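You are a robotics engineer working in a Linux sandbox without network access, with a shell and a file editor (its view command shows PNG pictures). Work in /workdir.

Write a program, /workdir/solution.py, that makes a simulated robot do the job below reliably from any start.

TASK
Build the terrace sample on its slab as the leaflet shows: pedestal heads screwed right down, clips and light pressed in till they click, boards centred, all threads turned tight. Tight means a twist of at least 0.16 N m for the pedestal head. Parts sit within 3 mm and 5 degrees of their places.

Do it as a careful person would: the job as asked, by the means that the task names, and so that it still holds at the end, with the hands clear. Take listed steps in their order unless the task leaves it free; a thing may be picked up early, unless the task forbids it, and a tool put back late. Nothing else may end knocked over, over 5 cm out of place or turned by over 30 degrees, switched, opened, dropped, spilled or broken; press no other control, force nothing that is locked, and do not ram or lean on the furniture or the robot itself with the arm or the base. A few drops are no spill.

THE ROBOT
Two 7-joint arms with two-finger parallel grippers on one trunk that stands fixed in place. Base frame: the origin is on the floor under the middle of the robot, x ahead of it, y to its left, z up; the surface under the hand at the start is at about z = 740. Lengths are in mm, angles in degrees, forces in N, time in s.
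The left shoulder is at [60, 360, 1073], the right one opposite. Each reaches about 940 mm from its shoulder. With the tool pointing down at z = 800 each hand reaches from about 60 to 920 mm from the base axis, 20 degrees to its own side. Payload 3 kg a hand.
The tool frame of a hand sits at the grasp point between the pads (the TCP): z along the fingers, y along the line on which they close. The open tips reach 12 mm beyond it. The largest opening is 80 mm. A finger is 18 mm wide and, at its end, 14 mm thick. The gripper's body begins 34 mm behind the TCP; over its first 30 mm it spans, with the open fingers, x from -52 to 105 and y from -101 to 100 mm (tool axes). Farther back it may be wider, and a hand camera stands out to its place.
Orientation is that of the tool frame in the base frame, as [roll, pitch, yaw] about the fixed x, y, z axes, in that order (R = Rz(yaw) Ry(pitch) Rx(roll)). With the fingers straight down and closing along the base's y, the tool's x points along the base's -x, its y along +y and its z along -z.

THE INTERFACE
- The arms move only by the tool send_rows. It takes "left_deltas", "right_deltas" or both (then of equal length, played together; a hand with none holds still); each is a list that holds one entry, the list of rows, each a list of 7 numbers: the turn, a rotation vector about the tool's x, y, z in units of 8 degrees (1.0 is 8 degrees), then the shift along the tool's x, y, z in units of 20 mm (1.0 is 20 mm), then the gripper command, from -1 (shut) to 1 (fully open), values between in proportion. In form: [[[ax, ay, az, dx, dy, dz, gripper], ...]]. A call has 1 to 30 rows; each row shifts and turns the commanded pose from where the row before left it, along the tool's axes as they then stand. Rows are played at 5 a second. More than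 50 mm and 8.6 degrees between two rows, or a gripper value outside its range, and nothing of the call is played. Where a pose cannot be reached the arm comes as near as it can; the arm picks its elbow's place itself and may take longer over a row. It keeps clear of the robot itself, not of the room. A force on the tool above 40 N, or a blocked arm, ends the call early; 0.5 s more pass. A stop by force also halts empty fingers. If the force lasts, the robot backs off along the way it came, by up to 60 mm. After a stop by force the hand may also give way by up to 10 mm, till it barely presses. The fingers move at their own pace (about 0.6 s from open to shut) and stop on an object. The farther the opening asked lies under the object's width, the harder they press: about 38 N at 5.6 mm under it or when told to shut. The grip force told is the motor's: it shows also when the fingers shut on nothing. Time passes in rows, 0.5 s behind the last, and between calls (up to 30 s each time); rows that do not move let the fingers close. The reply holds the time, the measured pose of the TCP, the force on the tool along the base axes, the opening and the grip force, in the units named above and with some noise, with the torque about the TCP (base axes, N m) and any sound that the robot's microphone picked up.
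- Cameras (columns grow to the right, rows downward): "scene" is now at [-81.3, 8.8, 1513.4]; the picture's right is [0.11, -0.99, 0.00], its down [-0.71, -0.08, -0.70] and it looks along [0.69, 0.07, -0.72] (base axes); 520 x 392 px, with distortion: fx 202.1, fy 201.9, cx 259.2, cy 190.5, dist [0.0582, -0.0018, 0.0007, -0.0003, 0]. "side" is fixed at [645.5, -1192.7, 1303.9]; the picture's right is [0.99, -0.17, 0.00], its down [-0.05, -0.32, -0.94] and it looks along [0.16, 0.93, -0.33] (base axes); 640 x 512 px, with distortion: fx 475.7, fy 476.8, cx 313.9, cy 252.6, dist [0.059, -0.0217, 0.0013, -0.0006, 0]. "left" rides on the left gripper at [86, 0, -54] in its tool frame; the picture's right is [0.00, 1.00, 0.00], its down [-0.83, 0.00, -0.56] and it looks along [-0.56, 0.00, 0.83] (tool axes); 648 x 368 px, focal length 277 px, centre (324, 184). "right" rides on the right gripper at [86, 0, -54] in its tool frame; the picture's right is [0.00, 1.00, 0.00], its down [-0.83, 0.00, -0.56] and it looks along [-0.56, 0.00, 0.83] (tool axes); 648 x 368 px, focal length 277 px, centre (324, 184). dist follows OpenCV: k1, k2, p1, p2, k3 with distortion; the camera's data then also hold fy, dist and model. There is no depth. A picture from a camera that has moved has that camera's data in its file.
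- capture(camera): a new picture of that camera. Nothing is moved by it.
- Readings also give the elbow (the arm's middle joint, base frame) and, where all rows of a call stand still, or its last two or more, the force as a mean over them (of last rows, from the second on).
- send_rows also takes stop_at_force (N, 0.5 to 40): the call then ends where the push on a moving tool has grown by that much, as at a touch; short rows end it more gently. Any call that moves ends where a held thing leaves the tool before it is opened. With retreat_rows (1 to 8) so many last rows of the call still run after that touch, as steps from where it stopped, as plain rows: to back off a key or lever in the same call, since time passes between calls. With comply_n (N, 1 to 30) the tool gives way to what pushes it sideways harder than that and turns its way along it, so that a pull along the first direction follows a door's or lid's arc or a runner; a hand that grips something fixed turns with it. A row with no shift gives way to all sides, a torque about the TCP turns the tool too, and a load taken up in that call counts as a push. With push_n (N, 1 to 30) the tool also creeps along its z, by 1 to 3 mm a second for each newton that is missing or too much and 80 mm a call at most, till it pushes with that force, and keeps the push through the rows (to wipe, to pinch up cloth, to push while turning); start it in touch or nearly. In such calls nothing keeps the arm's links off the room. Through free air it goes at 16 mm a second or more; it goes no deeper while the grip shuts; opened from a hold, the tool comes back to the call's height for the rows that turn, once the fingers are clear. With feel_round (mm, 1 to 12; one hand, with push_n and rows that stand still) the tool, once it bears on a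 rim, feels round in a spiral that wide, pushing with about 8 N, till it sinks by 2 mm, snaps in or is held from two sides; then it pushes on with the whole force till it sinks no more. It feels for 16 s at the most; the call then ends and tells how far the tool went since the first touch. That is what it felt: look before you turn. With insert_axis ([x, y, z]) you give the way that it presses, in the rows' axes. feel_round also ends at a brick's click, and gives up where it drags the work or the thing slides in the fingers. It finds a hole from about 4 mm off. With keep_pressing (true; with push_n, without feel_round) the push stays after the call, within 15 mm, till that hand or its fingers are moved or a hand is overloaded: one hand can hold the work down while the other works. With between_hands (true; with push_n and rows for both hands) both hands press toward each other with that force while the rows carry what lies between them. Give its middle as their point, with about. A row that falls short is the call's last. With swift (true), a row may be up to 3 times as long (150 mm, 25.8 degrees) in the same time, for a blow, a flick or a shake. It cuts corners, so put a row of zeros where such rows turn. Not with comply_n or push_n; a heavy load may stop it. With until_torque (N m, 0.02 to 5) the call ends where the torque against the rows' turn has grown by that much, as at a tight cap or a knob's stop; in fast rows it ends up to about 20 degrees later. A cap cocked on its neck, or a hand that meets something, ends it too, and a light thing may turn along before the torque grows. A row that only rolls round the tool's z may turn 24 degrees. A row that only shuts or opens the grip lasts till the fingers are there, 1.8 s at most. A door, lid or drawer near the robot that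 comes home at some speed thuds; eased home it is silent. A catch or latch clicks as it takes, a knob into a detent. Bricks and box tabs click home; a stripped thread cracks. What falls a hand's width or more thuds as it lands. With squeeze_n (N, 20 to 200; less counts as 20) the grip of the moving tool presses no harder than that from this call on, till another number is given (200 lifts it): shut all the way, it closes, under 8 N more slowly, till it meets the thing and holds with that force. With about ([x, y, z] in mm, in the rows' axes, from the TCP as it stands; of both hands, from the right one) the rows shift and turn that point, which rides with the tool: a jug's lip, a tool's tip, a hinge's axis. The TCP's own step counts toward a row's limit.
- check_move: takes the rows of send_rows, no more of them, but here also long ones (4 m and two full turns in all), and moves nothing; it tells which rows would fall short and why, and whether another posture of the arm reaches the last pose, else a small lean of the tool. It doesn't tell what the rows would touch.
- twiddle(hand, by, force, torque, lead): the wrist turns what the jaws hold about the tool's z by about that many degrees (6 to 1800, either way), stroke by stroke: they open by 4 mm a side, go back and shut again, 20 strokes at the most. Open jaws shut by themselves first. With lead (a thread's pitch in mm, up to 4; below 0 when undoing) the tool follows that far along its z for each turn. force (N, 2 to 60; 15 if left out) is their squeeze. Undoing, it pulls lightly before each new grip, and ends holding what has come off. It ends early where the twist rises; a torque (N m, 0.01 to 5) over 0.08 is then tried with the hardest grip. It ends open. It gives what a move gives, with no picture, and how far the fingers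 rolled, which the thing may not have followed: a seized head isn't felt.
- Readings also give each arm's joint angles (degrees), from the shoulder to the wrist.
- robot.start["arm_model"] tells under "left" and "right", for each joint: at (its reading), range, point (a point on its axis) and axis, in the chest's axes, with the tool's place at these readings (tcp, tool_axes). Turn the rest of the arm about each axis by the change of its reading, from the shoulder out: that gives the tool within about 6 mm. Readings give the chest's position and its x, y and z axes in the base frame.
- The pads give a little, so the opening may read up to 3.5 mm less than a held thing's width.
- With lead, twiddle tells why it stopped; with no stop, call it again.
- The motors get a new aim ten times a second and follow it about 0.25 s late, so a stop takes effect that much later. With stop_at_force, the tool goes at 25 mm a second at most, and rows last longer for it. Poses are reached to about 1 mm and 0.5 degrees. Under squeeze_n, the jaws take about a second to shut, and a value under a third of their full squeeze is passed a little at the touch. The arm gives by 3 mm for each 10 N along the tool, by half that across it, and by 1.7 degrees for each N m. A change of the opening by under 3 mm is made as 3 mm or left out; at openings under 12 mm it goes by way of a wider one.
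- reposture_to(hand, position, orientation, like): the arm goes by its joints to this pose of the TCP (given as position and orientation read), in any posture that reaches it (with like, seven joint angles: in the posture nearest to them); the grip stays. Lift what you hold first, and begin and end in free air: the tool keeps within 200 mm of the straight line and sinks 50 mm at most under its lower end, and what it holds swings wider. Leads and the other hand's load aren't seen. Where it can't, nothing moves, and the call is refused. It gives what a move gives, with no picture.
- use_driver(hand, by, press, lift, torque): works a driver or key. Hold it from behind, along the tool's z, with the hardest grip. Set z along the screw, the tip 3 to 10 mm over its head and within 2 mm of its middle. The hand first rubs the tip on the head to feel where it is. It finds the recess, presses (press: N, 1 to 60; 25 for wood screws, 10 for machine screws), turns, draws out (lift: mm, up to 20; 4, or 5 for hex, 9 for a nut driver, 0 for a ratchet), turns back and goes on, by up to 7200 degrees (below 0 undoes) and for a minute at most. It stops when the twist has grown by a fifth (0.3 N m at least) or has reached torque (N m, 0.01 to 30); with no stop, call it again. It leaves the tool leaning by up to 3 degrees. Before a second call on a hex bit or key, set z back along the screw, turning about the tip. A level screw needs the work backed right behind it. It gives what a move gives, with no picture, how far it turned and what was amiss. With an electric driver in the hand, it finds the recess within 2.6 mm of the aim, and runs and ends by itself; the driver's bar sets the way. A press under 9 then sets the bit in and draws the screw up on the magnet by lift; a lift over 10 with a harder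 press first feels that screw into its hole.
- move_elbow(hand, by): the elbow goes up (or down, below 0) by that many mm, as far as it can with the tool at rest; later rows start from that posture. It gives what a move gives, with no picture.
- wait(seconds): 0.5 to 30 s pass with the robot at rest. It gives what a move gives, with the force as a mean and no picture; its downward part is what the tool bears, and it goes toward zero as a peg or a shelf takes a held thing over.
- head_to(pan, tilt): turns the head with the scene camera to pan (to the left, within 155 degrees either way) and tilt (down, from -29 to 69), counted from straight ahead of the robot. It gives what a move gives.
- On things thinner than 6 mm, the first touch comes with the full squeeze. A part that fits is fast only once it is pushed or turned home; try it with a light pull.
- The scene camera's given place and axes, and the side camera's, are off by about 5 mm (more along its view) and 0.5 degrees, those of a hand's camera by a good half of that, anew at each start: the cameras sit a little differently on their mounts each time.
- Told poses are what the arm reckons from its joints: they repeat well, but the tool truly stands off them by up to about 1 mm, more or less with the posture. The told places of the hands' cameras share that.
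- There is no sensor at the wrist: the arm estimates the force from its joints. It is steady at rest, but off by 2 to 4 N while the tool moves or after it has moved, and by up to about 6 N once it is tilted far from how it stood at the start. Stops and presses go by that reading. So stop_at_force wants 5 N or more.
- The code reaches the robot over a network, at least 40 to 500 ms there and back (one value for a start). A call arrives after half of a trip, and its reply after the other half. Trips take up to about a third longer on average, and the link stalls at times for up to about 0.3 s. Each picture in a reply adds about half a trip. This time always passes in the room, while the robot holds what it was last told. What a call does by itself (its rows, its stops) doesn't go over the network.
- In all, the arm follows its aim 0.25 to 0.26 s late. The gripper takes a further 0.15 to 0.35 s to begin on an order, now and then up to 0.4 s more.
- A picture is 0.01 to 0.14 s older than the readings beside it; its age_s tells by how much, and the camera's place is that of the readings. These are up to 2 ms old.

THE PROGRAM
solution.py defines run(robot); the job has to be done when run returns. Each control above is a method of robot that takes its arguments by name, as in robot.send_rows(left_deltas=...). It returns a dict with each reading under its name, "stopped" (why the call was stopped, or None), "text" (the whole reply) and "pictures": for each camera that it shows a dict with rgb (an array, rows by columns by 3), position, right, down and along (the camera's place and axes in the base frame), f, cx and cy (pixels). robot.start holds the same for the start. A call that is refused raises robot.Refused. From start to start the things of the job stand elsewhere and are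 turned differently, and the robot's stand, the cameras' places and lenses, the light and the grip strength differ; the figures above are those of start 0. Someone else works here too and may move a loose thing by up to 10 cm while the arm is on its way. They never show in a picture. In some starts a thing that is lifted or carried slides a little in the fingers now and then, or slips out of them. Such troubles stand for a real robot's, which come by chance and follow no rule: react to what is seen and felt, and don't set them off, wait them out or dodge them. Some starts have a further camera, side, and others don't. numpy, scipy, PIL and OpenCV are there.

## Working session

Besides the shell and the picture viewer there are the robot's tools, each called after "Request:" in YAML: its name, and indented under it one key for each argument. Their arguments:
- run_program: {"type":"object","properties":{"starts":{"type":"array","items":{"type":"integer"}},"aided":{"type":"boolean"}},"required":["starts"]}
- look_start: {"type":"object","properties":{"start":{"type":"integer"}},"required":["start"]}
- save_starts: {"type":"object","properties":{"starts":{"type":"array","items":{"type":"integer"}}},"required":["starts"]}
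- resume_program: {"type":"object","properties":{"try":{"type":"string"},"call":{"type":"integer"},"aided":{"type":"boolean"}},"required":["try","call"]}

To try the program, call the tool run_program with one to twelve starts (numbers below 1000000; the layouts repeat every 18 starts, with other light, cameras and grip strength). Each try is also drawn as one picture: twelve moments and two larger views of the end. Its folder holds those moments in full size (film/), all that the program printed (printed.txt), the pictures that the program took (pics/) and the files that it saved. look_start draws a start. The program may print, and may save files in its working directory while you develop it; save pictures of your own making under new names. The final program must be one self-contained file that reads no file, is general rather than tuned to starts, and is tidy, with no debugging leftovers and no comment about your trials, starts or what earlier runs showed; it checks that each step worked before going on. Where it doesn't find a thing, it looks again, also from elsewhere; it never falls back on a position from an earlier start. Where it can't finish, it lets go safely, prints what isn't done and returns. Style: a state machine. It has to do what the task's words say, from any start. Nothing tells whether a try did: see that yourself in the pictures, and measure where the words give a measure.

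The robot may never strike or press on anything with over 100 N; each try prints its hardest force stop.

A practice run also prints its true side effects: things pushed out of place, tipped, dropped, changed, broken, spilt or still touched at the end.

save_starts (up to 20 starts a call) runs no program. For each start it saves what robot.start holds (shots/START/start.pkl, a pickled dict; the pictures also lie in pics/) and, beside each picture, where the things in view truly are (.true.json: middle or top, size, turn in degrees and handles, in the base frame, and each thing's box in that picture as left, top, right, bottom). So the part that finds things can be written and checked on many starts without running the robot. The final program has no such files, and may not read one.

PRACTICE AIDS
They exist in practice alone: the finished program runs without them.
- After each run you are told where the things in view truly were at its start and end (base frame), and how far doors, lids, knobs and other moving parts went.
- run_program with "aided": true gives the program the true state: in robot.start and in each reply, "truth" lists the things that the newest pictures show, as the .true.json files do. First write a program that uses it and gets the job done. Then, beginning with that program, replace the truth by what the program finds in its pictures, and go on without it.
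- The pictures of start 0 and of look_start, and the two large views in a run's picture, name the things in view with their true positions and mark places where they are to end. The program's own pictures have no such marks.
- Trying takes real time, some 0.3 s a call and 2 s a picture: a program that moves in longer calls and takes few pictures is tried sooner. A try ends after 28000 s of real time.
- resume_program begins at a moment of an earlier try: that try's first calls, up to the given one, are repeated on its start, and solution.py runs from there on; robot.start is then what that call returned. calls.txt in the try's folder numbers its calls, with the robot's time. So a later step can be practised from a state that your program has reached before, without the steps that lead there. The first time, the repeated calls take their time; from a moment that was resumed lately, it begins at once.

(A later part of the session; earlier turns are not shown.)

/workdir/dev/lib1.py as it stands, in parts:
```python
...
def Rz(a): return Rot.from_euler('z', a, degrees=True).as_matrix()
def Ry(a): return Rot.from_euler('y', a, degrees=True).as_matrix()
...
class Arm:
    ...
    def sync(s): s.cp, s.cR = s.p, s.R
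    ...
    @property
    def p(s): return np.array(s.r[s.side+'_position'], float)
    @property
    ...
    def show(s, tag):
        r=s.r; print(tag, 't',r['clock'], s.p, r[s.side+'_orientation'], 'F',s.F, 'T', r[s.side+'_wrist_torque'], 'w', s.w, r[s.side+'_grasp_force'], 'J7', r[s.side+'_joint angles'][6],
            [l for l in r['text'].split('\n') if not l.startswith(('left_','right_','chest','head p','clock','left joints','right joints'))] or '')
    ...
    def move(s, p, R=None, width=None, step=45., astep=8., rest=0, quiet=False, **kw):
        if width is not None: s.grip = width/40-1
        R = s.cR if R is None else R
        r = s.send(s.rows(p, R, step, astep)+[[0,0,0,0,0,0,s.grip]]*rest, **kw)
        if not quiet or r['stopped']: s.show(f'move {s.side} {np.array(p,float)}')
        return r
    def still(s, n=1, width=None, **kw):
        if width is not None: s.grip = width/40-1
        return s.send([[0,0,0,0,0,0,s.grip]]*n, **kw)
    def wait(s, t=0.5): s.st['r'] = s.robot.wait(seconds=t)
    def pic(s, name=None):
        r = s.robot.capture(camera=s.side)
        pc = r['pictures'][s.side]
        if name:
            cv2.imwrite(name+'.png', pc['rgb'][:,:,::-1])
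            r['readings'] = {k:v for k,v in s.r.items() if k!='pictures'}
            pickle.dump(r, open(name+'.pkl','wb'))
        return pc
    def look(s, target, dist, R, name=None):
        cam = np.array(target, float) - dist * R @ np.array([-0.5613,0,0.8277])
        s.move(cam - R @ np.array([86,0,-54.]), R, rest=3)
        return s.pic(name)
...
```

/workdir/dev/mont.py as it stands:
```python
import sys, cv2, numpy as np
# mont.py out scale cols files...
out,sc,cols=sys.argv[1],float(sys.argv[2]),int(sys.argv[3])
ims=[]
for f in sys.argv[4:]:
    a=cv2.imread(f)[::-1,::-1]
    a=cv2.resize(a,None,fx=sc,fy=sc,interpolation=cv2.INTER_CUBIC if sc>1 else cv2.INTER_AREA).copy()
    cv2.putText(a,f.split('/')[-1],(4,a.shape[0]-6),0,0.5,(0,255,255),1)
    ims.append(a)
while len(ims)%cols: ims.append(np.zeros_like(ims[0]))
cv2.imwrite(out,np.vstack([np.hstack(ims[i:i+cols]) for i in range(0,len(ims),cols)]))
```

Request:
run_program:
  starts: [0,6]
  aided: true

```text
start 0: the program ran to its end; ended at 72 s after 47 calls; force stops 0; side effects: none; picture: runs/005_start0/film.png
truly, at the start (base frame, mm): pedestal slab middle [715.0, 60.0, 766.0], turned -94.0 degrees; joist pad middle [710.0, -286.0, 744.0], turned -82.0 degrees; joist pad middle [723.0, -404.0, 744.0], turned -89.0 degrees; joist pad middle [784.0, -301.0, 744.0], turned -86.0 degrees; joist pad middle [799.0, -400.0, 744.0], turned -116.0 degrees; aluminium joist middle [851.0, 347.0, 752.0], turned 4.0 degrees; aluminium joist middle [894.0, -253.0, 752.0], turned 15.0 degrees; reeded teak board middle [589.0, 362.0, 750.0], turned -90.0 degrees; drilled teak board middle [772.0, 385.0, 750.0], turned -88.0 degrees; reeded teak board middle [682.0, 361.0, 750.0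], turned -96.0 degrees; pedestal head middle [705.0, -135.0, 766.0], turned -83.0 degrees; pedestal head middle [703.0, -211.0, 766.0], turned -85.0 degrees; pedestal head middle [791.0, -139.0, 766.0], turned -85.0 degrees; pedestal head middle [785.0, -213.0, 766.0], turned -90.0 degrees; board clip middle [563.0, -150.0, 754.0], turned -80.0 degrees; board clip middle [571.0, -197.0, 754.0], turned -80.0 degrees
truly, at the end (base frame, mm): pedestal slab middle [715.0, 60.0, 766.0], turned -94.0 degrees; joist pad middle [710.0, -286.0, 744.0], turned -82.0 degrees; joist pad middle [723.0, -404.0, 744.0], turned -89.0 degrees; joist pad middle [784.0, -301.0, 744.0], turned -86.0 degrees; joist pad middle [799.0, -400.0, 744.0], turned -116.0 degrees; aluminium joist middle [851.0, 347.0, 752.0], turned 4.0 degrees; aluminium joist middle [894.0, -253.0, 752.0], turned 15.0 degrees; reeded teak board middle [589.0, 362.0, 750.0], turned -90.0 degrees; drilled teak board middle [772.0, 385.0, 750.0], turned -88.0 degrees; reeded teak board middle [682.0, 361.0, 750.0], turned -96.0 degrees; pedestal head middle [705.0, -135.0, 766.0], turned -83.0 degrees; pedestal head middle [703.0, -211.0, 766.0], turned -85.0 degrees; pedestal head middle [791.0, -139.0, 766.0], turned -85.0 degrees; pedestal head middle [785.0, -213.0, 766.0], turned -90.0 degrees; board clip middle [563.0, -150.0, 754.0], turned -80.0 degrees; board clip middle [571.0, -197.0, 754.0], turned -80.0 degrees
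.0, 179.9] F [ 1.1 -0.1  1.5] T [-0.07, 0.3, -0.03] w 80.0 0.1 J7 27.6 
move left [ 600.  200. 1000.] t 24.8 [ 599.6  199.8 1000.3] [179.9, 0.0, 179.8] F [ 0.9 -0.9  0.9] T [0.02, 0.09, 0.04] w 80.0 0.0 J7 16.9 
move left [ 450.  420. 1050.] t 26.8 [ 449.5  420.5 1050. ] [179.9, 0.1, 179.8] F [ 1.  -1.6  0.9] T [0.19, 0.13, -0.04] w 80.0 0.1 J7 -4.9 
move right [615.8  30.  989.1] t 31.0 [615.6  30.9 989.6] [-180.0, 0.0, -180.0] F [ 0.2 -0.4 -0.9] T [0.09, -0.05, 0.01] w 80.0 0.1 J7 39.9 
move right [658.7  30.  881.5] t 33.0 [658.8  30.4 882.1] [-180.0, 0.0, -180.0] F [-0.1 -1.  -1. ] T [0.15, -0.05, 0.04] w 80.0 0.1 J7 38.8 
move right [688.7  30.  912.9] t 34.9 [688.5  30.  913.2] [180.0, -15.1, 180.0] F [1.  0.1 1.6] T [0.12, -0.04, -0.04] w 80.0 0.1 J7 32.6 
move right [618.1  30.  890.6] t 37.1 [617.9  30.4 891.1] [179.9, 15.1, 179.8] F [-0.1 -0.9  0.6] T [0.08, -0.18, 0.22] w 80.0 0.1 J7 52.7 
move right [657.3  -3.  906.4] t 39.9 [657.2  -2.9 906.5] [-179.8, 0.0, -130.0] F [-0.9 -0.4  0.1] T [0.09, -0.03, -0.01] w 80.0 0.0 J7 -9.9 
move right [657.3  63.  906.4] t 43.9 [657.2  63.4 906.7] [180.0, -0.2, 130.2] F [-0.1  0.4 -0.1] T [-0.2, -0.09, 0.06] w 80.0 0.1 J7 86.3 
move right [685.  -13.1 906.4] t 48.8 [685.5 -12.6 907. ] [-179.9, -0.2, -90.1] F [ 0.   0.7 -1.2] T [0.07, -0.08, 0.09] w 80.0 0.0 J7 -48.9 
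move right [636.8  30.  840.2] t 52.6 [636.9  30.4 840.8] [179.9, -0.1, -179.8] F [-0.4  0.1 -0.8] T [0.18, -0.02, 0.06] w 80.0 0.1 J7 39.4 
move right [ 600. -200. 1000.] t 54.8 [ 599.6 -199.7 1000.8] [179.7, -0.1, -179.7] F [ 0.3  1.1 -1.5] T [0.0, 0.01, 0.12] w 80.0 0.1 J7 17.0 
real 69.43391132354736
move right [ 560. -130. 1000.] t 56.4 [ 559.8 -130.  1000.6] [179.9, 0.0, -179.9] F [-0.2 -1.1 -0.1] T [0.17, -0.04, 0.17] w 80.0 0.1 J7 25.6 
move left [ 560.  250. 1050.] t 59.6 [ 560.1  250.3 1050.2] [180.0, 0.2, 90.0] F [1.2 0.1 0.7] T [-0.03, 0.19, -0.13] w 80.0 0.0 J7 -77.2 
move left [ 540.  130. 1090.] t 62.0 [ 540.2  130.2 1090.8] [179.7, 44.9, 89.7] F [3.4 1.6 0.7] T [-0.61, 0.29, -0.37] w 80.0 0.1 J7 -105.9 
move right [ 560. -130. 1000.] t 65.8 [ 559.8 -129.7 1000.6] [179.8, -0.1, -90.1] F [ 0.9 -0.2  0.2] T [0.07, 0.14, 0.13] w 80.0 0.0 J7 -63.7 
move right [ 560. -130. 1000.] t 68.4 [ 559.9 -130.3 1000.6] [179.9, -0.1, -135.2] F [-0.7 -0.7  0.4] T [0.08, -0.11, -0.08] w 80.0 0.0 J7 -19.1 
move right [ 560. -130. 1000.] t 71.4 [ 559.8 -129.8 1000.6] [179.8, -0.1, -90.1] F [-1.7  0.3 -1.3] T [0.08, -0.3, -0.04] w 0.0 23.8 J7 -63.8

start 6: the program ran to its end; ended at 57 s after 36 calls; force stops 0; side effects: none; picture: runs/005_start6/film.png
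truly, at the start (base frame, mm): pedestal slab middle [754.0, 62.0, 766.0], turned -92.0 degrees; joist pad middle [711.0, -299.0, 744.0], turned -80.0 degrees; joist pad middle [590.0, -365.0, 744.0], turned -87.0 degrees; joist pad middle [802.0, -291.0, 744.0], turned -95.0 degrees; joist pad middle [798.0, -388.0, 744.0], turned -120.0 degrees; aluminium joist middle [851.0, 410.0, 752.0], turned -1.0 degrees; aluminium joist middle [891.0, -260.0, 752.0], turned -18.0 degrees; reeded teak board middle [572.0, 361.0, 750.0], turned -91.0 degrees; drilled teak board middle [761.0, 358.0, 750.0], turned -93.0 degrees; reeded teak board middle [663.0, 391.0, 750.0], turned -96.0 degrees; pedestal head middle [696.0, -130.0, 766.0], turned -101.0 degrees; pedestal head middle [689.0, -224.0, 766.0], turned -86.0 degrees; pedestal head middle [795.0, -122.0, 766.0], turned -86.0 degrees; pedestal head middle [793.0, -215.0, 766.0], turned -94.0 degrees; board clip middle [568.0, -135.0, 754.0], turned -95.0 degrees; board clip middle [564.0, -183.0, 754.0], turned -95.0 degrees
truly, at the end (base frame, mm): pedestal slab middle [754.0, 62.0, 766.0], turned -92.0 degrees; joist pad middle [711.0, -299.0, 744.0], turned -80.0 degrees; joist pad middle [590.0, -365.0, 744.0], turned -87.0 degrees; joist pad middle [802.0, -291.0, 744.0], turned -95.0 degrees; joist pad middle [798.0, -388.0, 744.0], turned -120.0 degrees; aluminium joist middle [851.0, 410.0, 752.0], turned -1.0 degrees; aluminium joist middle [891.0, -260.0, 752.0], turned -18.0 degrees; reeded teak board middle [572.0, 361.0, 750.0], turned -91.0 degrees; drilled teak board middle [761.0, 358.0, 750.0], turned -93.0 degrees; reeded teak board middle [663.0, 391.0, 750.0], turned -96.0 degrees; pedestal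 head middle [696.0, -130.0, 766.0], turned -101.0 degrees; pedestal head middle [689.0, -224.0, 766.0], turned -86.0 degrees; pedestal head middle [795.0, -122.0, 766.0], turned -86.0 degrees; pedestal head middle [793.0, -215.0, 766.0], turned -94.0 degrees; board clip middle [568.0, -135.0, 754.0], turned -95.0 degrees; board clip middle [564.0, -183.0, 754.0], turned -95.0 degrees
2.9] t 7.9 [727.5  92.9 912.5] [-180.0, -14.8, 179.9] F [ 0.1 -1.2  0.6] T [0.07, 0.13, 0.09] w 80.0 0.0 J7 21.7 
move left [657.1  92.  890.6] t 10.2 [657.2  92.7 890.7] [179.9, 15.1, -179.9] F [-0.5 -1.6 -1.7] T [0.06, -0.05, 0.16] w 80.0 0.1 J7 37.5 
move left [696.3  59.  906.4] t 13.1 [696.   59.  906.2] [179.8, 0.1, -130.0] F [ 0.3 -0.2 -0.9] T [-0.12, 0.25, 0.04] w 80.0 0.1 J7 74.5 
move left [696.3 125.  906.4] t 17.1 [696.3 125.9 906.8] [179.9, 0.0, 130.2] F [-0.1 -1.9 -0.6] T [0.21, -0.1, 0.09] w 80.0 0.1 J7 -23.4 
move left [724.  135.1 906.4] t 19.6 [724.5 135.7 906.3] [179.9, -0.2, 90.1] F [-0.6 -1.8  0.7] T [-0.07, 0.03, 0.0] w 80.0 0.1 J7 -62.3 
move left [675.8  92.  840.2] t 23.4 [676.2  92.9 840.3] [179.8, 0.0, -179.9] F [-0.3 -1.3 -0.5] T [0.21, 0.1, 0.21] w 80.0 0.0 J7 25.9 
move left [ 600.  200. 1000.] t 25.3 [599.7 199.9 999.8] [-179.9, 0.1, -179.9] F [ 1.3 -1.3 -0.4] T [0.01, 0.22, 0.12] w 80.0 0.1 J7 16.9 
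move left [ 450.  420. 1050.] t 27.4 [ 449.3  420.3 1050.2] [-179.8, 0.1, 180.0] F [-0.4 -0.6 -0.4] T [0.03, -0.17, 0.02] w 80.0 0.1 J7 -5.0 
move right [654.8  32.  989.1] t 31.0 [655.4  33.2 988.8] [180.0, 0.0, 179.9] F [1.2 0.7 0.8] T [-0.11, -0.02, 0.06] w 80.0 0.0 J7 38.1 
move right [697.7  32.  881.5] t 33.8 [698.1  33.2 881.3] [180.0, 0.0, 179.9] F [1.  1.6 1.8] T [-0.17, 0.22, -0.04] w 80.0 0.1 J7 36.6 
move right [727.7  32.  912.9] t 35.3 [720.4  33.3 904.6] [-179.9, -11.3, -180.0] F [0.4 0.5 2.3] T [-0.21, -0.02, -0.05] w 80.0 0.1 J7 31.4 ['right hand out of reach, approached as far as the arm can: row 2 (row 2: the arm is stretched; short by 11.0 mm and 4.0 degrees)']
move right [657.1  32.  890.6] t 37.8 [656.6  31.2 890.8] [179.8, 15.1, -179.8] F [0.7 2.7 0.4] T [-0.21, 0.15, -0.08] w 80.0 0.0 J7 48.6 
move right [696.3  -1.  906.4] t 40.6 [696.2  -1.9 906.4] [179.9, 0.0, -129.9] F [-0.3  1.8  2.5] T [-0.14, -0.13, -0.03] w 80.0 0.0 J7 -12.2 
move right [696.3  65.  906.4] t 44.7 [696.8  64.7 906.8] [-179.9, 0.0, 130.2] F [ 0.3  0.4 -1.6] T [-0.16, 0.04, -0.11] w 80.0 0.1 J7 84.6 
move right [724.  -11.1 906.4] t 49.8 [724.3 -11.4 906.6] [-179.9, 0.0, -89.8] F [0.8 0.6 1.1] T [-0.07, 0.13, -0.01] w 80.0 0.1 J7 -52.0 
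move right [675.8  32.  840.2] t 53.6 [676.2  32.  840.4] [179.8, -0.1, -179.8] F [ 0.1 -0.4  2.9] T [0.0, -0.08, -0.01] w 80.0 0.0 J7 37.0 
move right [ 600. -200. 1000.] t 56.6 [ 600.4 -200.3 1000.1] [179.8, 0.1, -179.8] F [1.  1.  1.5] T [-0.1, 0.09, 0.11] w 80.0 0.1 J7 17.4 
real 72.13345980644226
```

```bash
cd /workdir; ls runs; cd runs/005_start0;  python3 ../../dev/mont.py ../../tmp/v1.png 1.5 2 grip_*.png; python3 -c "
import cv2; cv2.imwrite('../../tmp/v1.png',cv2.imread('../../tmp/v1.png'))"
```

```text
002_start0
003_start0
004_start0
005_start0
005_start6
```

View /workdir/tmp/v1.png

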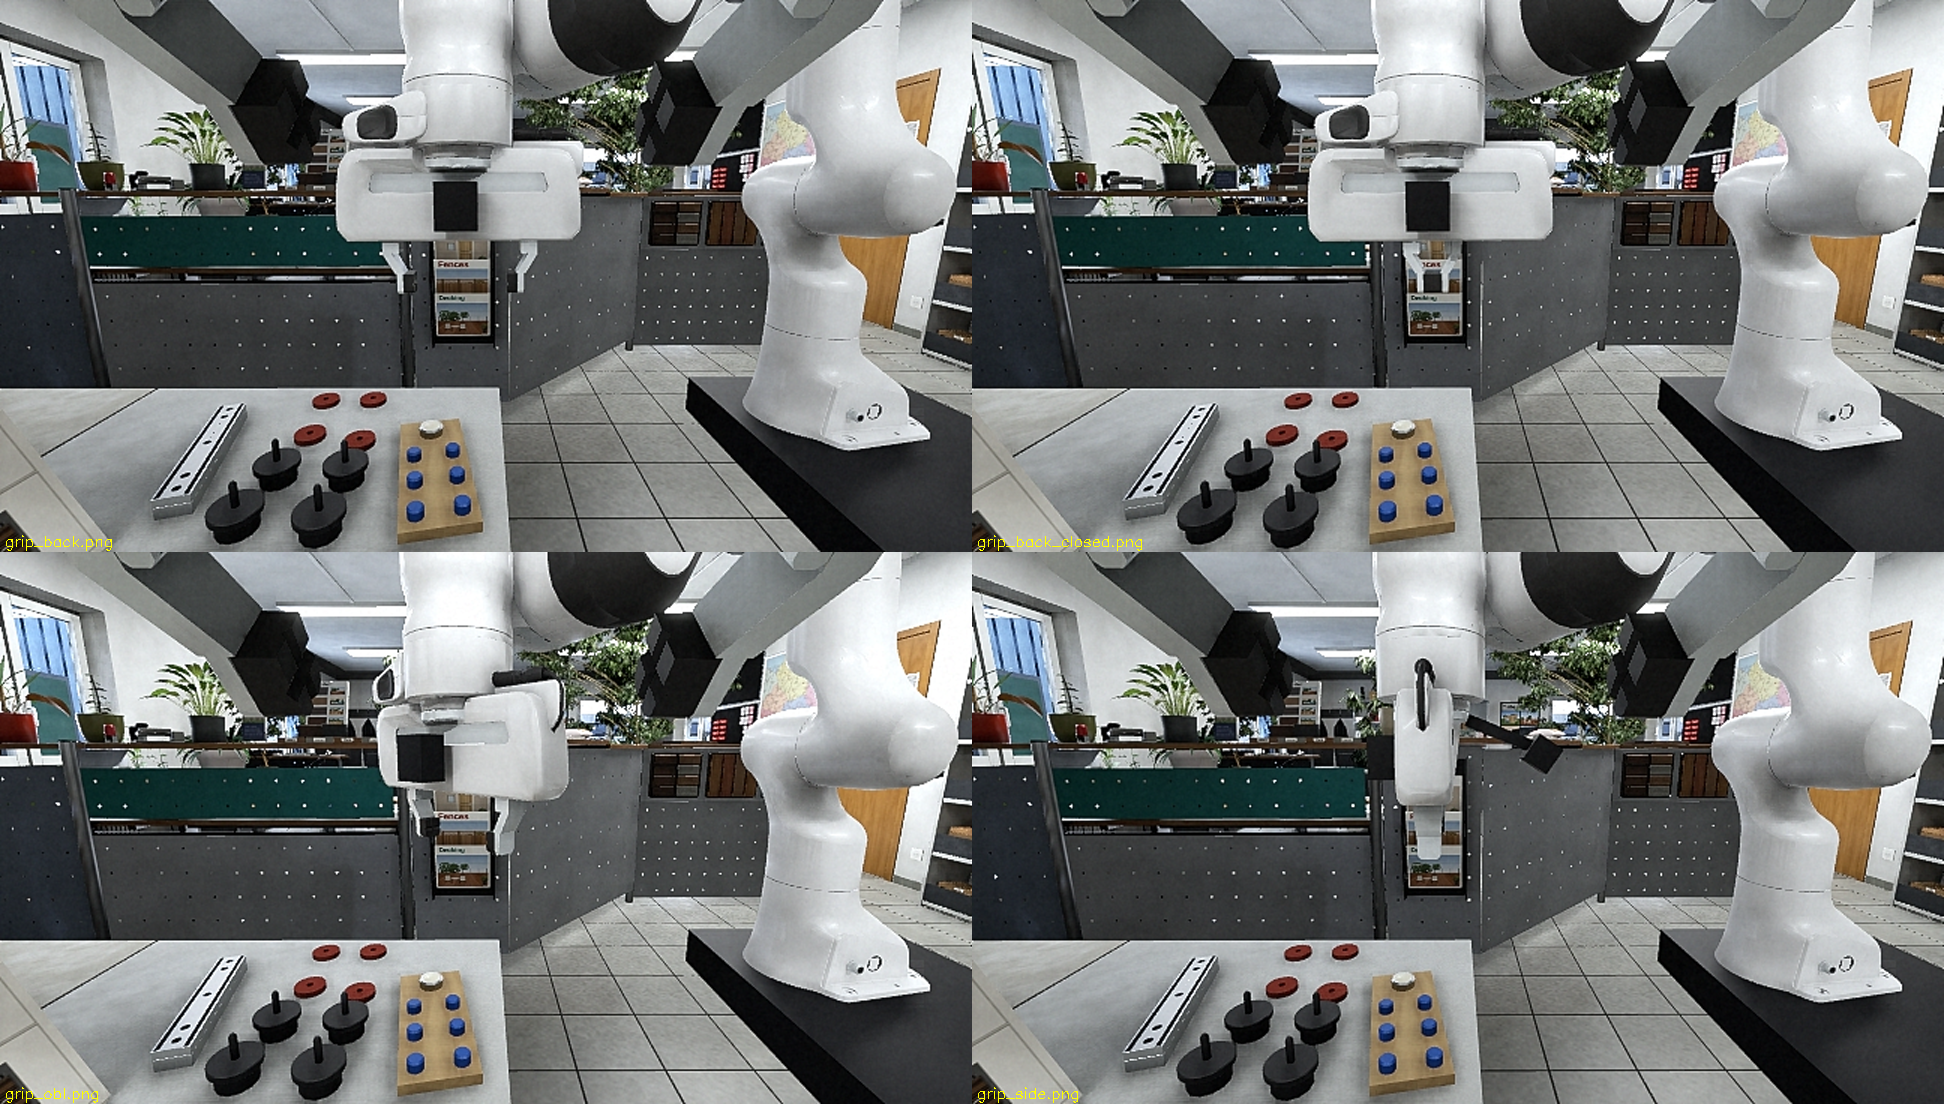

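```bash
cd /workdir && cat > dev/p1_geometry.py <<'E'
import math
from dataclasses import dataclass, field

import cv2
import numpy as np
from scipy.spatial.transform import Rotation

# ---------------------------------------------------------------- poses (4 x 4 matrices; mm and degrees)

UP = np.array([0.0, 0.0, 1.0])
DOWN = np.diag([-1.0, 1.0, -1.0])      # fingers straight down, camera on the robot's side


def pose(p=(0, 0, 0), axes=None):
    T = np.eye(4)
    T[:3, 3] = p
    if axes is not None:
        T[:3, :3] = axes
    return T


def shift(x=0.0, y=0.0, z=0.0):
    return pose((x, y, z))


def turn(axis, degrees):
    """Rotation matrix about 'x', 'y', 'z' or a vector."""
    axis = np.eye(3)["xyz".index(axis)] if isinstance(axis, str) else unit(axis)
    return Rotation.from_rotvec(axis * degrees, degrees=True).as_matrix()


def spin(axis, degrees):
    return pose(axes=turn(axis, degrees))


def twist(x):
    """The pose of a shift x[:3] and a rotation vector x[3:]."""
    return pose(x[:3], Rotation.from_rotvec(np.array(x[3:], float), degrees=True).as_matrix())


def rotation_vector(axes):
    return Rotation.from_matrix(axes).as_rotvec(degrees=True)


def inverse(T):
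    return pose(-T[:3, :3].T @ T[:3, 3], T[:3, :3].T)


def apply(T, points):
    return np.asarray(points, float) @ T[:3, :3].T + T[:3, 3]


def norm(v):
    return float(np.linalg.norm(v))


def unit(v):
    return np.asarray(v, float) / max(norm(v), 1e-9)


def wrap(degrees, period=360.0):
    return (degrees + period / 2) % period - period / 2


def heading(v):
    return math.degrees(math.atan2(v[1], v[0]))


def tilt(T):
    """The angle between a part's own z and the vertical."""
    return math.degrees(math.acos(np.clip(T[2, 2], -1, 1)))


def flat(x, y, z, yaw=0.0):
    return pose((x, y, z), turn("z", yaw))
E
cat > dev/vis0.py <<'E'
from p1_geometry import *
import pickle
def ring(r,z,x=0,y=0,n=48):
    a=np.linspace(0,2*np.pi,n,endpoint=False)
    return np.column_stack([x+r*np.cos(a),y+r*np.sin(a),np.full(n,float(z))])
def lathe(profile,x=0,y=0,n=48): return np.vstack([ring(r,z,x,y,n) for r,z in profile])
MAPS={'dark':(-1/3,-1/3,-1/3),'red':(1,-1,0),'blue':(-.5,-.5,1),'yellow':(0,1,-1),'green':(-1,1,0),'wood':(1,0,-1),'notwood':(-1,0,1),'bright':(1/3,1/3,1/3)}
class Shot:
    def __init__(s,pic,mount=np.eye(4)):
        rgb=pic['rgb'].astype(np.float32)
        lum=rgb.mean(2); grey=(np.ptp(rgb,axis=2)<0.25*lum)&(lum>np.percentile(lum,50))
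        s.rgb=rgb/np.median(rgb[grey],axis=0); s.raw=pic['rgb']
        ax=Rotation.from_matrix(np.column_stack([pic['right'],pic['down'],pic['along']])).as_matrix()
        s.told=pose(pic['position'],ax); s.cam=s.told@mount
        s.f=pic['f']; s.c=np.array([pic['cx']-.5,pic['cy']-.5]); s.m={}
    def map(s,n):
        if n not in s.m: s.m[n]=s.rgb@np.float32(MAPS[n])
        return s.m[n]
    def px(s,P): return s.c+s.f*P[...,:2]/np.maximum(P[...,2:],1)
def load(f,mount=np.eye(4)):
    r=pickle.load(open(f,'rb')); return Shot(list(r['pictures'].values())[0],mount)
def silhouette(shot,T,pts,spacing=3.):
    P=apply(T,pts)
    if P[:,2].min()<15: return np.zeros((0,3)),np.zeros((0,2)),np.zeros((0,2)),np.zeros(0)
    uv=shot.px(P); h=cv2.convexHull(uv.astype(np.float32),returnPoints=False)[:,0]
    h=np.append(h,h[0]); seg=np.diff(uv[h],axis=0); ln=np.linalg.norm(seg,axis=1); cum=np.append(0,np.cumsum(ln))
    t=np.linspace(0,cum[-1],int(np.clip(cum[-1]/spacing,12,200)),endpoint=False)
    k=np.searchsorted(cum,t,'right')-1; w=((t-cum[k])/ln[k])[:,None]
    Q=pts[h[k]]*(1-w)+pts[h[k+1]]*w
    n=np.column_stack([seg[k,1],-seg[k,0]])/ln[k,None]
    return Q,shot.px(apply(T,Q)),n,h[k]+w[:,0]*0
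def edges(img,uv,n,reach,least):
    t=np.arange(-reach-2,reach+2.01,.5,dtype=np.float32)
    tan=np.column_stack([-n[:,1],n[:,0]])
    prof=0
    for o in(-1,0,1):
        g=(uv[:,None]+o*tan[:,None]+t[None,:,None]*n[:,None]).astype(np.float32)
        prof=prof+cv2.remap(img,g[...,0],g[...,1],cv2.INTER_LINEAR,borderValue=np.nan)/3
    d=(prof[:,:-6]+prof[:,1:-5]+prof[:,2:-4]-prof[:,4:-2]-prof[:,5:-1]-prof[:,6:])/3; t=t[3:-3]
    ok=np.isfinite(d).all(1); d=np.nan_to_num(d)
    peak=(d[:,1:-1]>=d[:,:-2])&(d[:,1:-1]>d[:,2:])
    k=np.argmax(d[:,1:-1]*peak*np.exp(-.5*(t[1:-1]/(reach+1))**2),1)+1; i=np.arange(len(k))
    a,b,c=d[i,k-1],d[i,k],d[i,k+1]
    off=t[k]+.25*(a-c)/np.minimum(a-2*b+c,-1e-6)
    return off,ok&(b>least)&peak[i,k-1]
def gfit(shots,model,place,x0,sigma,reaches=(8,5,3,2,2),draw=None):
    """offline: model(x)-> list of (pts,map,least); place(x,shot)->T"""
    from scipy.optimize import least_squares
    x=np.array(x0,float)
    for reach in reaches:
        obs=[]
        for s in shots:
            T=place(x,s)
            for j,(pts,m,least) in enumerate(model(x)):
                P=apply(T,pts)
                if P[:,2].min()<15: continue
                uv=s.px(P); h=cv2.convexHull(uv.astype(np.float32),returnPoints=False)[:,0]
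                h=np.append(h,h[0]); seg=np.diff(uv[h],axis=0); ln=np.linalg.norm(seg,axis=1); cum=np.append(0,np.cumsum(ln))
                t=np.linspace(0,cum[-1],int(np.clip(cum[-1]/3,12,200)),endpoint=False)
                k=np.searchsorted(cum,t,'right')-1; w=((t-cum[k])/ln[k])[:,None]
                n=np.column_stack([seg[k,1],-seg[k,0]])/ln[k,None]
                q=s.px(apply(T,pts[h[k]]*(1-w)+pts[h[k+1]]*w))
                off,ok=edges(s.map(m),q,n,reach,least)
                if ok.sum(): obs.append((s,j,h[k][ok],h[k+1][ok],w[ok],(q+n*off[:,None])[ok],n[ok]))
        def res(x,split=False):
            M=model(x); Ts={id(s):place(x,s) for s in shots}
            r=[((s.px(apply(Ts[id(s)],M[j][0][a]*(1-w)+M[j][0][b]*w))-e)*n).sum(1) for s,j,a,b,w,e,n in obs]
            return r if split else np.concatenate(r+[(x-x0)/np.array(sigma)*.5])
        x=least_squares(res,x,loss='cauchy',f_scale=max(.4,reach/4),x_scale='jac',max_nfev=12).x
    r=res(x,True); ra=np.concatenate(r)
    print('n',len(ra),'mad',np.median(abs(ra)).round(3),'inl',(abs(ra)<.7).mean().round(2))
    if draw:
        ims=[]
        for s in shots:
            im=cv2.resize(s.raw[:,:,::-1],None,fx=2,fy=2,interpolation=cv2.INTER_CUBIC)
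            for (s2,j,a,b,w,e,n),rr in zip(obs,r):
                if s2 is s:
                    for p,v in zip(e,rr): cv2.circle(im,tuple(np.round(p*2+.5).astype(int).tolist()),1,(0,255,0) if abs(v)<.7 else (0,0,255),-1)
            ims.append(im[::-1,::-1])
        while len(ims)%2: ims.append(ims[0]*0)
        cv2.imwrite(draw,np.vstack([np.hstack(ims[i:i+2]) for i in range(0,min(len(ims),4),2)]))
    return x
E
cat > tmp/cal.py <<'E'
import sys; sys.path.insert(0,'dev')
from vis0 import *
np.set_printoptions(precision=2,suppress=True,linewidth=200)
for run,c in (('005_start0',(715,60,-4)),('005_start6',(754,62,-2))):
  for side in('left','right'):
    shots=[load(f'runs/{run}/{side}{k}.pkl') for k in range(8)]
    def model(x):
        a,b,rs,z0,rb,zb,lx,lw,lh,zs=x[10:]
        M=[]
        for sx in(-1,1):
            for sy in(-1,1):
                M.append((lathe([(rs,z0),(rs,50.5),(rs-2,53)],sx*a,sy*b),'yellow',.15))
                M.append((lathe([(rb,zs),(rb,zb)],sx*a,sy*b),'dark',.12))
        M.append((np.array([[lx+i*lh,j*lw,zs] for i in(-1,1) for j in(-1,1)]),'green',.1))
        return M
    def place(x,s): return inverse(s.told@twist(x[:6]))@flat(*x[6:10])
    x0=[0]*6+[c[0],c[1],740,c[2]]+[87,80,14.5,38,39,18,-118,28,10,14]
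    x=gfit(shots,model,place,np.array(x0,float),[5]*3+[1]*3+[20,20,5,5]+[10]*10,reaches=(12,8,5,3,2,2),draw=f'tmp/cal_{side}.png')
    print(run,side,'mount',x[:6],'slab',x[6:10],'geo',x[10:])
    np.save(f'tmp/mount_{run[4:]}_{side}.npy',x[:6])
E
python3 tmp/cal.py
```

```text
n 4184 mad 0.133 inl 0.98
005_start0 left mount [-1.02  1.89  0.92 -0.27 -0.28 -0.08] slab [714.23  60.31 739.3   -4.27] geo [  87.87   79.92   13.94   38.87   37.8    18.97 -119.9    32.78    8.86   15.83]
n 4187 mad 0.171 inl 0.97
005_start0 right mount [ 2.18  0.82  0.41  0.19 -0.63  0.09] slab [714.41  60.14 739.71  -4.3 ] geo [  88.18   80.22   14.15   38.75   37.86   18.99 -120.31   32.79    8.73   15.72]
n 4136 mad 0.217 inl 0.95
005_start6 left mount [ 1.22 -0.42  3.24  0.02 -0.21 -0.28] slab [753.48  62.23 738.93  -1.39] geo [  87.91   79.9    14.23   38.85   37.57   19.27 -119.94   32.31    8.42   16.08]
n 4056 mad 0.219 inl 0.95
005_start6 right mount [ 2.95  1.11 -3.91  0.1  -0.12  0.2 ] slab [753.28  62.29 739.38  -1.77] geo [  88.01   80.07   14.28   38.69   37.72   18.93 -120.12   32.45    8.52   16.02]
```

```bash
cd /workdir && cat > tmp/geo2.py <<'E'
import sys; sys.path.insert(0,'dev')
from vis0 import *
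np.set_printoptions(precision=2,suppress=True,linewidth=200)
ML,MR=[twist(np.load(f'tmp/mount_start0_{s}.npy')) for s in('left','right')]
D='runs/003_start0/'
R=lambda *n:[load(D+k+'.pkl',MR) for k in n]
L=lambda *n:[load(D+k+'.pkl',ML) for k in n]
def go(name,shots,model,c,g,draw=None,sg=3):
    x=gfit(shots,lambda x:model(*x[4:]),lambda x,s:inverse(s.cam)@flat(*x[:4]),np.array([*c,*g],float),[3,3,.01,3]+[sg]*len(g),reaches=(5,3,2,2),draw=draw)
    print(name,x[:4],x[4:])
head=lambda rp,z1,z2,rn,rpin,z3:[(lathe([(rp,z1),(rp,z2-.8),(rp-.8,z2)]),'dark',.15),(lathe([(rn,0),(rn,z1)]),'dark',.1),(lathe([(rpin,z2),(rpin,z3),(1.5,53)]),'dark',.15)]
for c in((703,-211),(705,-135),(785,-213)):
    go('head',R('head_a','head_b','clip_a','clip_b','light_b'),head,(*c,740,0),(26,19,26,20,4.3,49),'tmp/v1.png' if c[0]==703 else None)
pad=lambda r,h,rh:[(lathe([(r,0),(r,h)]),'red',.15),(ring(rh,h),'dark',.08)]
for c in((710,-286),(723,-404)):
    go('pad',R('pad_a','pad_b','light_a','head_a'),pad,(*c,740,0),(20.5,8,4.8))
clip=lambda r,z0,z1,rt:[(lathe([(r,z0),(r,z1),(rt,24)]),'blue',.2)]
for c in((563,-150),(571,-197),(580,-244),(610,-142),(618,-189),(626,-236)):
    go('clip',R('clip_a','clip_b','light_a','light_b'),clip,(*c,740,0),(9,12,22,7))
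light=lambda r,z1,rt,z2,rl,zl:[(lathe([(r,z1),(rt,z2)]),'notwood',.15),(ring(rl,zl),'wood',.04)]
go('light',R('clip_a','clip_b','light_a','light_b'),light,(615,-294,740,0),(16,20,14,22,12,22),'tmp/v2.png')
box=lambda x0,x1,y0,y1,*zs:np.array([[x,y,z] for x in(x0,x1) for y in(y0,y1) for z in zs],float)
holder=lambda a,b,h:[(box(-a,a,-b,b,0,h),'wood',.15)]
go('holder',R('clip_a','clip_b','light_a','light_b'),holder,(601,-223,740,10),(44,100,12))
joist=lambda a,b,l,h1,h2,r,z:[(box(a,b,-l,l,z),'dark',.1),(box(-b,-a,-l,l,z),'dark',.1)]+[(ring(r,z,0,y),'dark',.1) for y in(-h2,-h1,0,h1,h2)]
go('joist',L('joistL_a','boardD_a','joist_end','board_end2'),joist,(851,347,740,4),(11,16,102,66,88,5,24),'tmp/v3.png')
board=lambda w,l,h,r:[(np.vstack([box(-w,w,-l,l,1,h-2),box(-w+2,w-2,-l,l,0,h)]),'wood',.1),(ring(r,h),'dark',.08)]
go('board',L('boardD_a','joist_end','board_end2','joistL_a'),board,(772,385,740,2),(29,120,21,9))
E
python3 tmp/geo2.py; python3 -c "
import cv2,numpy as np
a=cv2.imread('tmp/v1.png');b=cv2.imread('tmp/v2.png');c=cv2.imread('tmp/v3.png')
cv2.imwrite('tmp/v.png',np.vstack([np.hstack([a[100:540,400:1000],a[180:620,1696:2296],b[150:590,760:1296]]),np.hstack([c[250:550,250:1050],c[800:1100,500:900],b[1000:1300,1700:2236]])]))"
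```

```text
n 335 mad 0.445 inl 0.62
head [ 702.18 -209.85  740.    -11.84] [25.67 18.84 25.85 19.89  4.97 49.24]
n 383 mad 0.495 inl 0.58
head [ 703.93 -133.78  740.      1.09] [25.78 18.39 25.22 20.46  3.6  50.09]
n 286 mad 0.548 inl 0.59
head [ 784.37 -212.43  740.      0.69] [25.53 17.52 25.33 20.83  3.93 48.58]
n 219 mad 0.45 inl 0.68
pad [ 709.83 -286.42  740.     -9.4 ] [20.56  7.95  4.41]
n 141 mad 0.229 inl 0.76
pad [ 722.06 -403.64  740.     -0.54] [20.78  7.55  4.46]
n 99 mad 0.205 inl 1.0
clip [ 562.7  -148.41  740.      1.44] [ 8.91 11.54 21.72  6.05]
n 197 mad 0.333 inl 0.75
clip [ 571.99 -195.96  740.      0.37] [ 8.98 10.75 20.9   4.59]
n 185 mad 0.291 inl 0.88
clip [ 580.53 -243.65  740.      0.01] [ 9.   10.81 20.68  5.01]
n 121 mad 0.292 inl 0.87
clip [ 611.12 -139.43  740.      9.16] [ 9.04 10.67 20.72  4.88]
n 146 mad 0.239 inl 0.91
clip [ 619.77 -187.25  740.     -5.33] [ 8.92 10.65 20.68  5.36]
n 139 mad 0.174 inl 0.96
clip [ 628.37 -234.98  740.     -1.28] [ 8.95 10.76 20.7   5.03]
n 253 mad 0.338 inl 0.78
light [ 614.   -293.04  740.     -7.72] [16.37 19.71 15.1  20.97 12.07 21.49]
n 307 mad 0.226 inl 0.96
holder [ 601.64 -223.18  740.     10.26] [ 42.42 101.16  10.57]
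n 1162 mad 0.29 inl 0.9
joist [851.5  347.71 740.     4.05] [ 11.02  16.16 100.93  66.08  88.04   4.55  23.18]
n 477 mad 0.363 inl 0.86
board [772.47 386.08 740.     1.49] [ 28.77 119.83  20.27   8.43]
```

View /workdir/tmp/v.png

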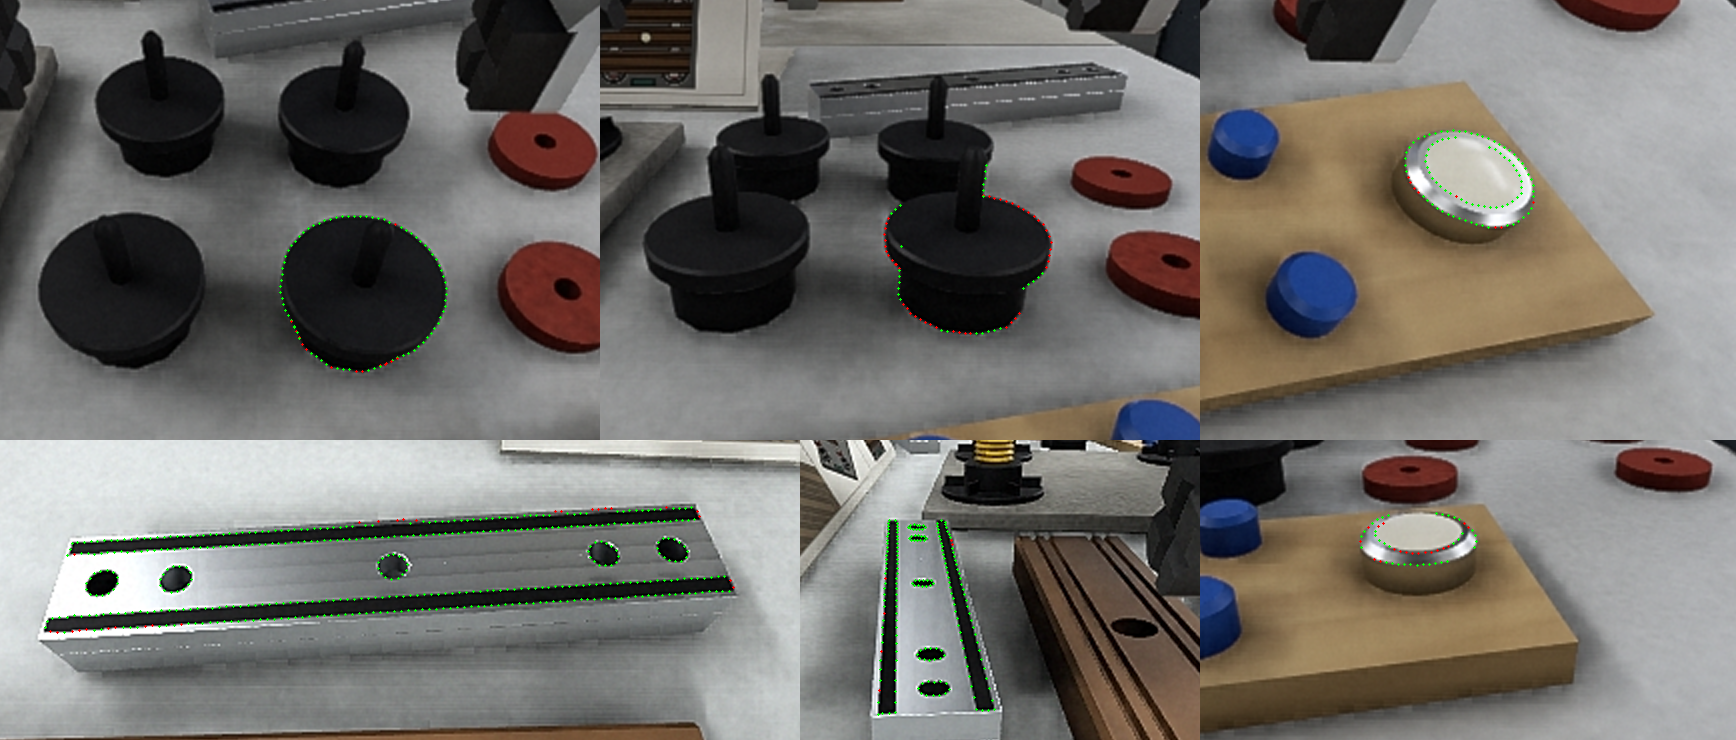

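```bash
cd /workdir && cat > dev/e5.py <<'E'
def run(robot):
    st = {'r': robot.start}
    L, R = Arm(robot,'left',st), Arm(robot,'right',st)
    L.move([450,420,1050], DOWN, quiet=True)
    G = Rz(45)@DOWN
    R.move([703,-211,850], G, width=64, rest=2, quiet=True)
    R.move([703,-211,763], G, step=15, rest=1)
    R.still(1, width=0); R.still(2); R.show('closed')
    R.move([703,-211,860], G, step=20, rest=1)
    R.move([620.6,-13,870], G, rest=3); R.pic('hover')
    R.move([620.6,-13,822], G, step=20, rest=2)
    R.move([620.6,-13,790], G, step=2, stop_at_force=7); R.wait(); R.show('seated'); R.pic('seated')
    for k in range(6):
        st['r'] = robot.twiddle(hand='right', by=240, lead=4, force=20, torque=0.3); R.sync(); R.show('twiddle')
        if 'twist' in R.r['text'] and k>0 and R.r['stopped']: break
    R.grip = 64/40-1
    R.still(1); R.move(R.p+[0,0,60], rest=3); R.pic('after')
    R.look([620,-13,790],170,Ry(-30)@DOWN,'side')
E
cat dev/lib1.py dev/e5.py > solution.py
```

```text
(no output)
```

Request:
run_program:
  starts: [0]

```text
start 0: the program ran to its end; ended at 134 s after 22 calls; force stops 0; side effects: none; picture: runs/006_start0/film.png
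truly, at the start (base frame, mm): pedestal slab middle [715.0, 60.0, 766.0], turned -94.0 degrees; joist pad middle [710.0, -286.0, 744.0], turned -82.0 degrees; joist pad middle [723.0, -404.0, 744.0], turned -89.0 degrees; joist pad middle [784.0, -301.0, 744.0], turned -86.0 degrees; joist pad middle [799.0, -400.0, 744.0], turned -116.0 degrees; aluminium joist middle [851.0, 347.0, 752.0], turned 4.0 degrees; aluminium joist middle [894.0, -253.0, 752.0], turned 15.0 degrees; reeded teak board middle [589.0, 362.0, 750.0], turned -90.0 degrees; drilled teak board middle [772.0, 385.0, 750.0], turned -88.0 degrees; reeded teak board middle [682.0, 361.0, 750.0], turned -96.0 degrees; pedestal head middle [705.0, -135.0, 766.0], turned -83.0 degrees; pedestal head middle [703.0, -211.0, 766.0], turned -85.0 degrees; pedestal head middle [791.0, -139.0, 766.0], turned -85.0 degrees; pedestal head middle [785.0, -213.0, 766.0], turned -90.0 degrees; board clip middle [563.0, -150.0, 754.0], turned -80.0 degrees; board clip middle [571.0, -197.0, 754.0], turned -80.0 degrees
truly, at the end (base frame, mm): pedestal slab middle [714.0, 60.0, 766.0], turned -94.0 degrees; joist pad middle [710.0, -286.0, 744.0], turned -82.0 degrees; joist pad middle [723.0, -404.0, 744.0], turned -89.0 degrees; joist pad middle [784.0, -301.0, 744.0], turned -86.0 degrees; joist pad middle [799.0, -400.0, 744.0], turned -116.0 degrees; aluminium joist middle [851.0, 347.0, 752.0], turned 4.0 degrees; aluminium joist middle [894.0, -253.0, 752.0], turned 15.0 degrees; reeded teak board middle [589.0, 362.0, 750.0], turned -90.0 degrees; drilled teak board middle [772.0, 385.0, 750.0], turned -88.0 degrees; reeded teak board middle [682.0, 361.0, 750.0], turned -96.0 degrees; pedestal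 head middle [705.0, -135.0, 766.0], turned -83.0 degrees; pedestal head middle [621.0, -13.0, 804.0], turned -82.0 degrees; pedestal head middle [791.0, -139.0, 766.0], turned -85.0 degrees; pedestal head middle [785.0, -213.0, 766.0], turned -90.0 degrees; board clip middle [563.0, -150.0, 754.0], turned -80.0 degrees; board clip middle [571.0, -197.0, 754.0], turned -80.0 degrees
move right [ 703. -211.  763.] t 7.0 [ 703.  -211.2  762.6] [-179.9, -0.1, -135.1] F [-0.5  0.1  1.2] T [0.05, -0.14, 0.13] w 64.0 0.1 J7 -26.8 
closed t 9.7 [ 702.9 -210.7  762.7] [-179.9, -0.1, -135.2] F [-0.8 -0.8 -0.2] T [0.16, -0.17, 0.08] w 50.0 37.9 J7 -26.7 
move right [ 703. -211.  860.] t 11.5 [ 702.9 -211.1  859.9] [-179.9, -0.1, -135.2] F [-0.3 -2.  -1. ] T [0.24, -0.12, 0.09] w 50.0 37.8 J7 -27.6 
move right [620.6 -13.  870. ] t 13.8 [620.1 -12.8 869.8] [179.8, 0.2, -134.8] F [-0.1 -0.9  0.4] T [0.05, -0.08, 0.14] w 50.0 37.9 J7 -8.2 
move right [620.6 -13.  822. ] t 15.5 [619.8 -12.6 821.7] [179.8, 0.2, -134.8] F [ 0.1  0.  -0.7] T [0.02, -0.1, 0.09] w 50.0 38.1 J7 -7.5 
move right [620.6 -13.  790. ] t 17.6 [620.7 -13.5 811.9] [-180.0, 0.2, -134.9] F [-0.6 -0.3 -0.3] T [0.06, -0.05, 0.03] w 49.6 36.9 J7 -7.3 ["stopped in row 7 (right hand): the force on the tool changed by as much as was asked; the commanded pose now lies on the row's line, as far along as the tool got"]
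seated t 18.7 [620.7 -13.4 811.9] [-180.0, 0.2, -134.9] F [-1.2 -2.7  0.4] T [0.07, -0.06, 0.05] w 49.6 37.5 J7 -7.3 
twiddle t 37.2 [620.6 -13.3 809. ] [179.9, -0.3, 165.1] F [-0.9 -0.3 -0.9] T [0.11, -0.17, 0.12] w 64.0 0.1 J7 45.8 ['fingers rolled: 240.0', 'strokes: 3']
twiddle t 55.6 [620.7 -13.6 807. ] [-180.0, -0.1, 105.2] F [-0.6  0.4 -0.1] T [0.12, -0.08, 0.08] w 64.0 0.1 J7 98.7 ['fingers rolled: 240.0', 'strokes: 2']
twiddle t 83.7 [621.  -13.2 803.9] [179.9, 0.6, -135.1] F [-0.7 -1.5 -1.3] T [0.39, -0.11, 0.08] w 64.0 0.0 J7 -6.4 ['fingers rolled: 240.0', 'strokes: 3']
twiddle t 102.6 [620.7 -13.5 801.4] [179.1, -0.2, 165.0] F [ 1.1  0.  -0.3] T [0.0, 0.02, 0.04] w 64.0 0.1 J7 45.6 ['fingers rolled: 240.0', 'strokes: 3']
twiddle t 127.9 [620.5 -13.7 800. ] [-179.6, 0.9, -79.9] F [-0.8 -0.6  0.1] T [0.33, -0.18, 0.24] w 64.0 0.1 J7 -54.9 ['fingers rolled: 114.0', 'strokes: 3', 'stopped: the twist at the wrist rose to the torque asked for']
move right [620.6 -13.7 860. ] t 130.3 [620.7 -13.9 860.3] [-179.6, 0.9, -79.9] F [ 0.1 -0.5 -1.4] T [0.06, 0.0, 0.03] w 64.0 0.0 J7 -56.5 
move right [568.5 -13.  860.4] t 134.3 [568.7 -12.8 860.4] [179.8, 30.1, 179.7] F [-0.7 -0.1 -1.2] T [0.09, -0.21, 0.1] w 64.0 0.1 J7 64.1
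```

```bash
cd /workdir; cd $(ls -d runs/* | tail -1); head -8 printed.txt | cut -c1-400; python3 ../../dev/mont.py ../../tmp/v1.png 1.2 2 hover.png seated.png after.png side.png
```

```text
move right [ 703. -211.  763.] t 7.0 [ 703.  -211.2  762.6] [-179.9, -0.1, -135.1] F [-0.5  0.1  1.2] T [0.05, -0.14, 0.13] w 64.0 0.1 J7 -26.8 
closed t 9.7 [ 702.9 -210.7  762.7] [-179.9, -0.1, -135.2] F [-0.8 -0.8 -0.2] T [0.16, -0.17, 0.08] w 50.0 37.9 J7 -26.7 
move right [ 703. -211.  860.] t 11.5 [ 702.9 -211.1  859.9] [-179.9, -0.1, -135.2] F [-0.3 -2.  -1. ] T [0.24, -0.12, 0.09] w 50.0 37.8 J7 -27.6 
move right [620.6 -13.  870. ] t 13.8 [620.1 -12.8 869.8] [179.8, 0.2, -134.8] F [-0.1 -0.9  0.4] T [0.05, -0.08, 0.14] w 50.0 37.9 J7 -8.2 
move right [620.6 -13.  822. ] t 15.5 [619.8 -12.6 821.7] [179.8, 0.2, -134.8] F [ 0.1  0.  -0.7] T [0.02, -0.1, 0.09] w 50.0 38.1 J7 -7.5 
move right [620.6 -13.  790. ] t 17.6 [620.7 -13.5 811.9] [-180.0, 0.2, -134.9] F [-0.6 -0.3 -0.3] T [0.06, -0.05, 0.03] w 49.6 36.9 J7 -7.3 ["stopped in row 7 (right hand): the force on the tool changed by as much as was asked; the commanded pose now lies on the row's line, as far along as the tool got"]
seated t 18.7 [620.7 -13.4 811.9] [-180.0, 0.2, -134.9] F [-1.2 -2.7  0.4] T [0.07, -0.06, 0.05] w 49.6 37.5 J7 -7.3 
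twiddle t 37.2 [620.6 -13.3 809. ] [179.9, -0.3, 165.1] F [-0.9 -0.3 -0.9] T [0.11, -0.17, 0.12] w 64.0 0.1 J7 45.8 ['fingers rolled: 240.0', 'strokes: 3']
```

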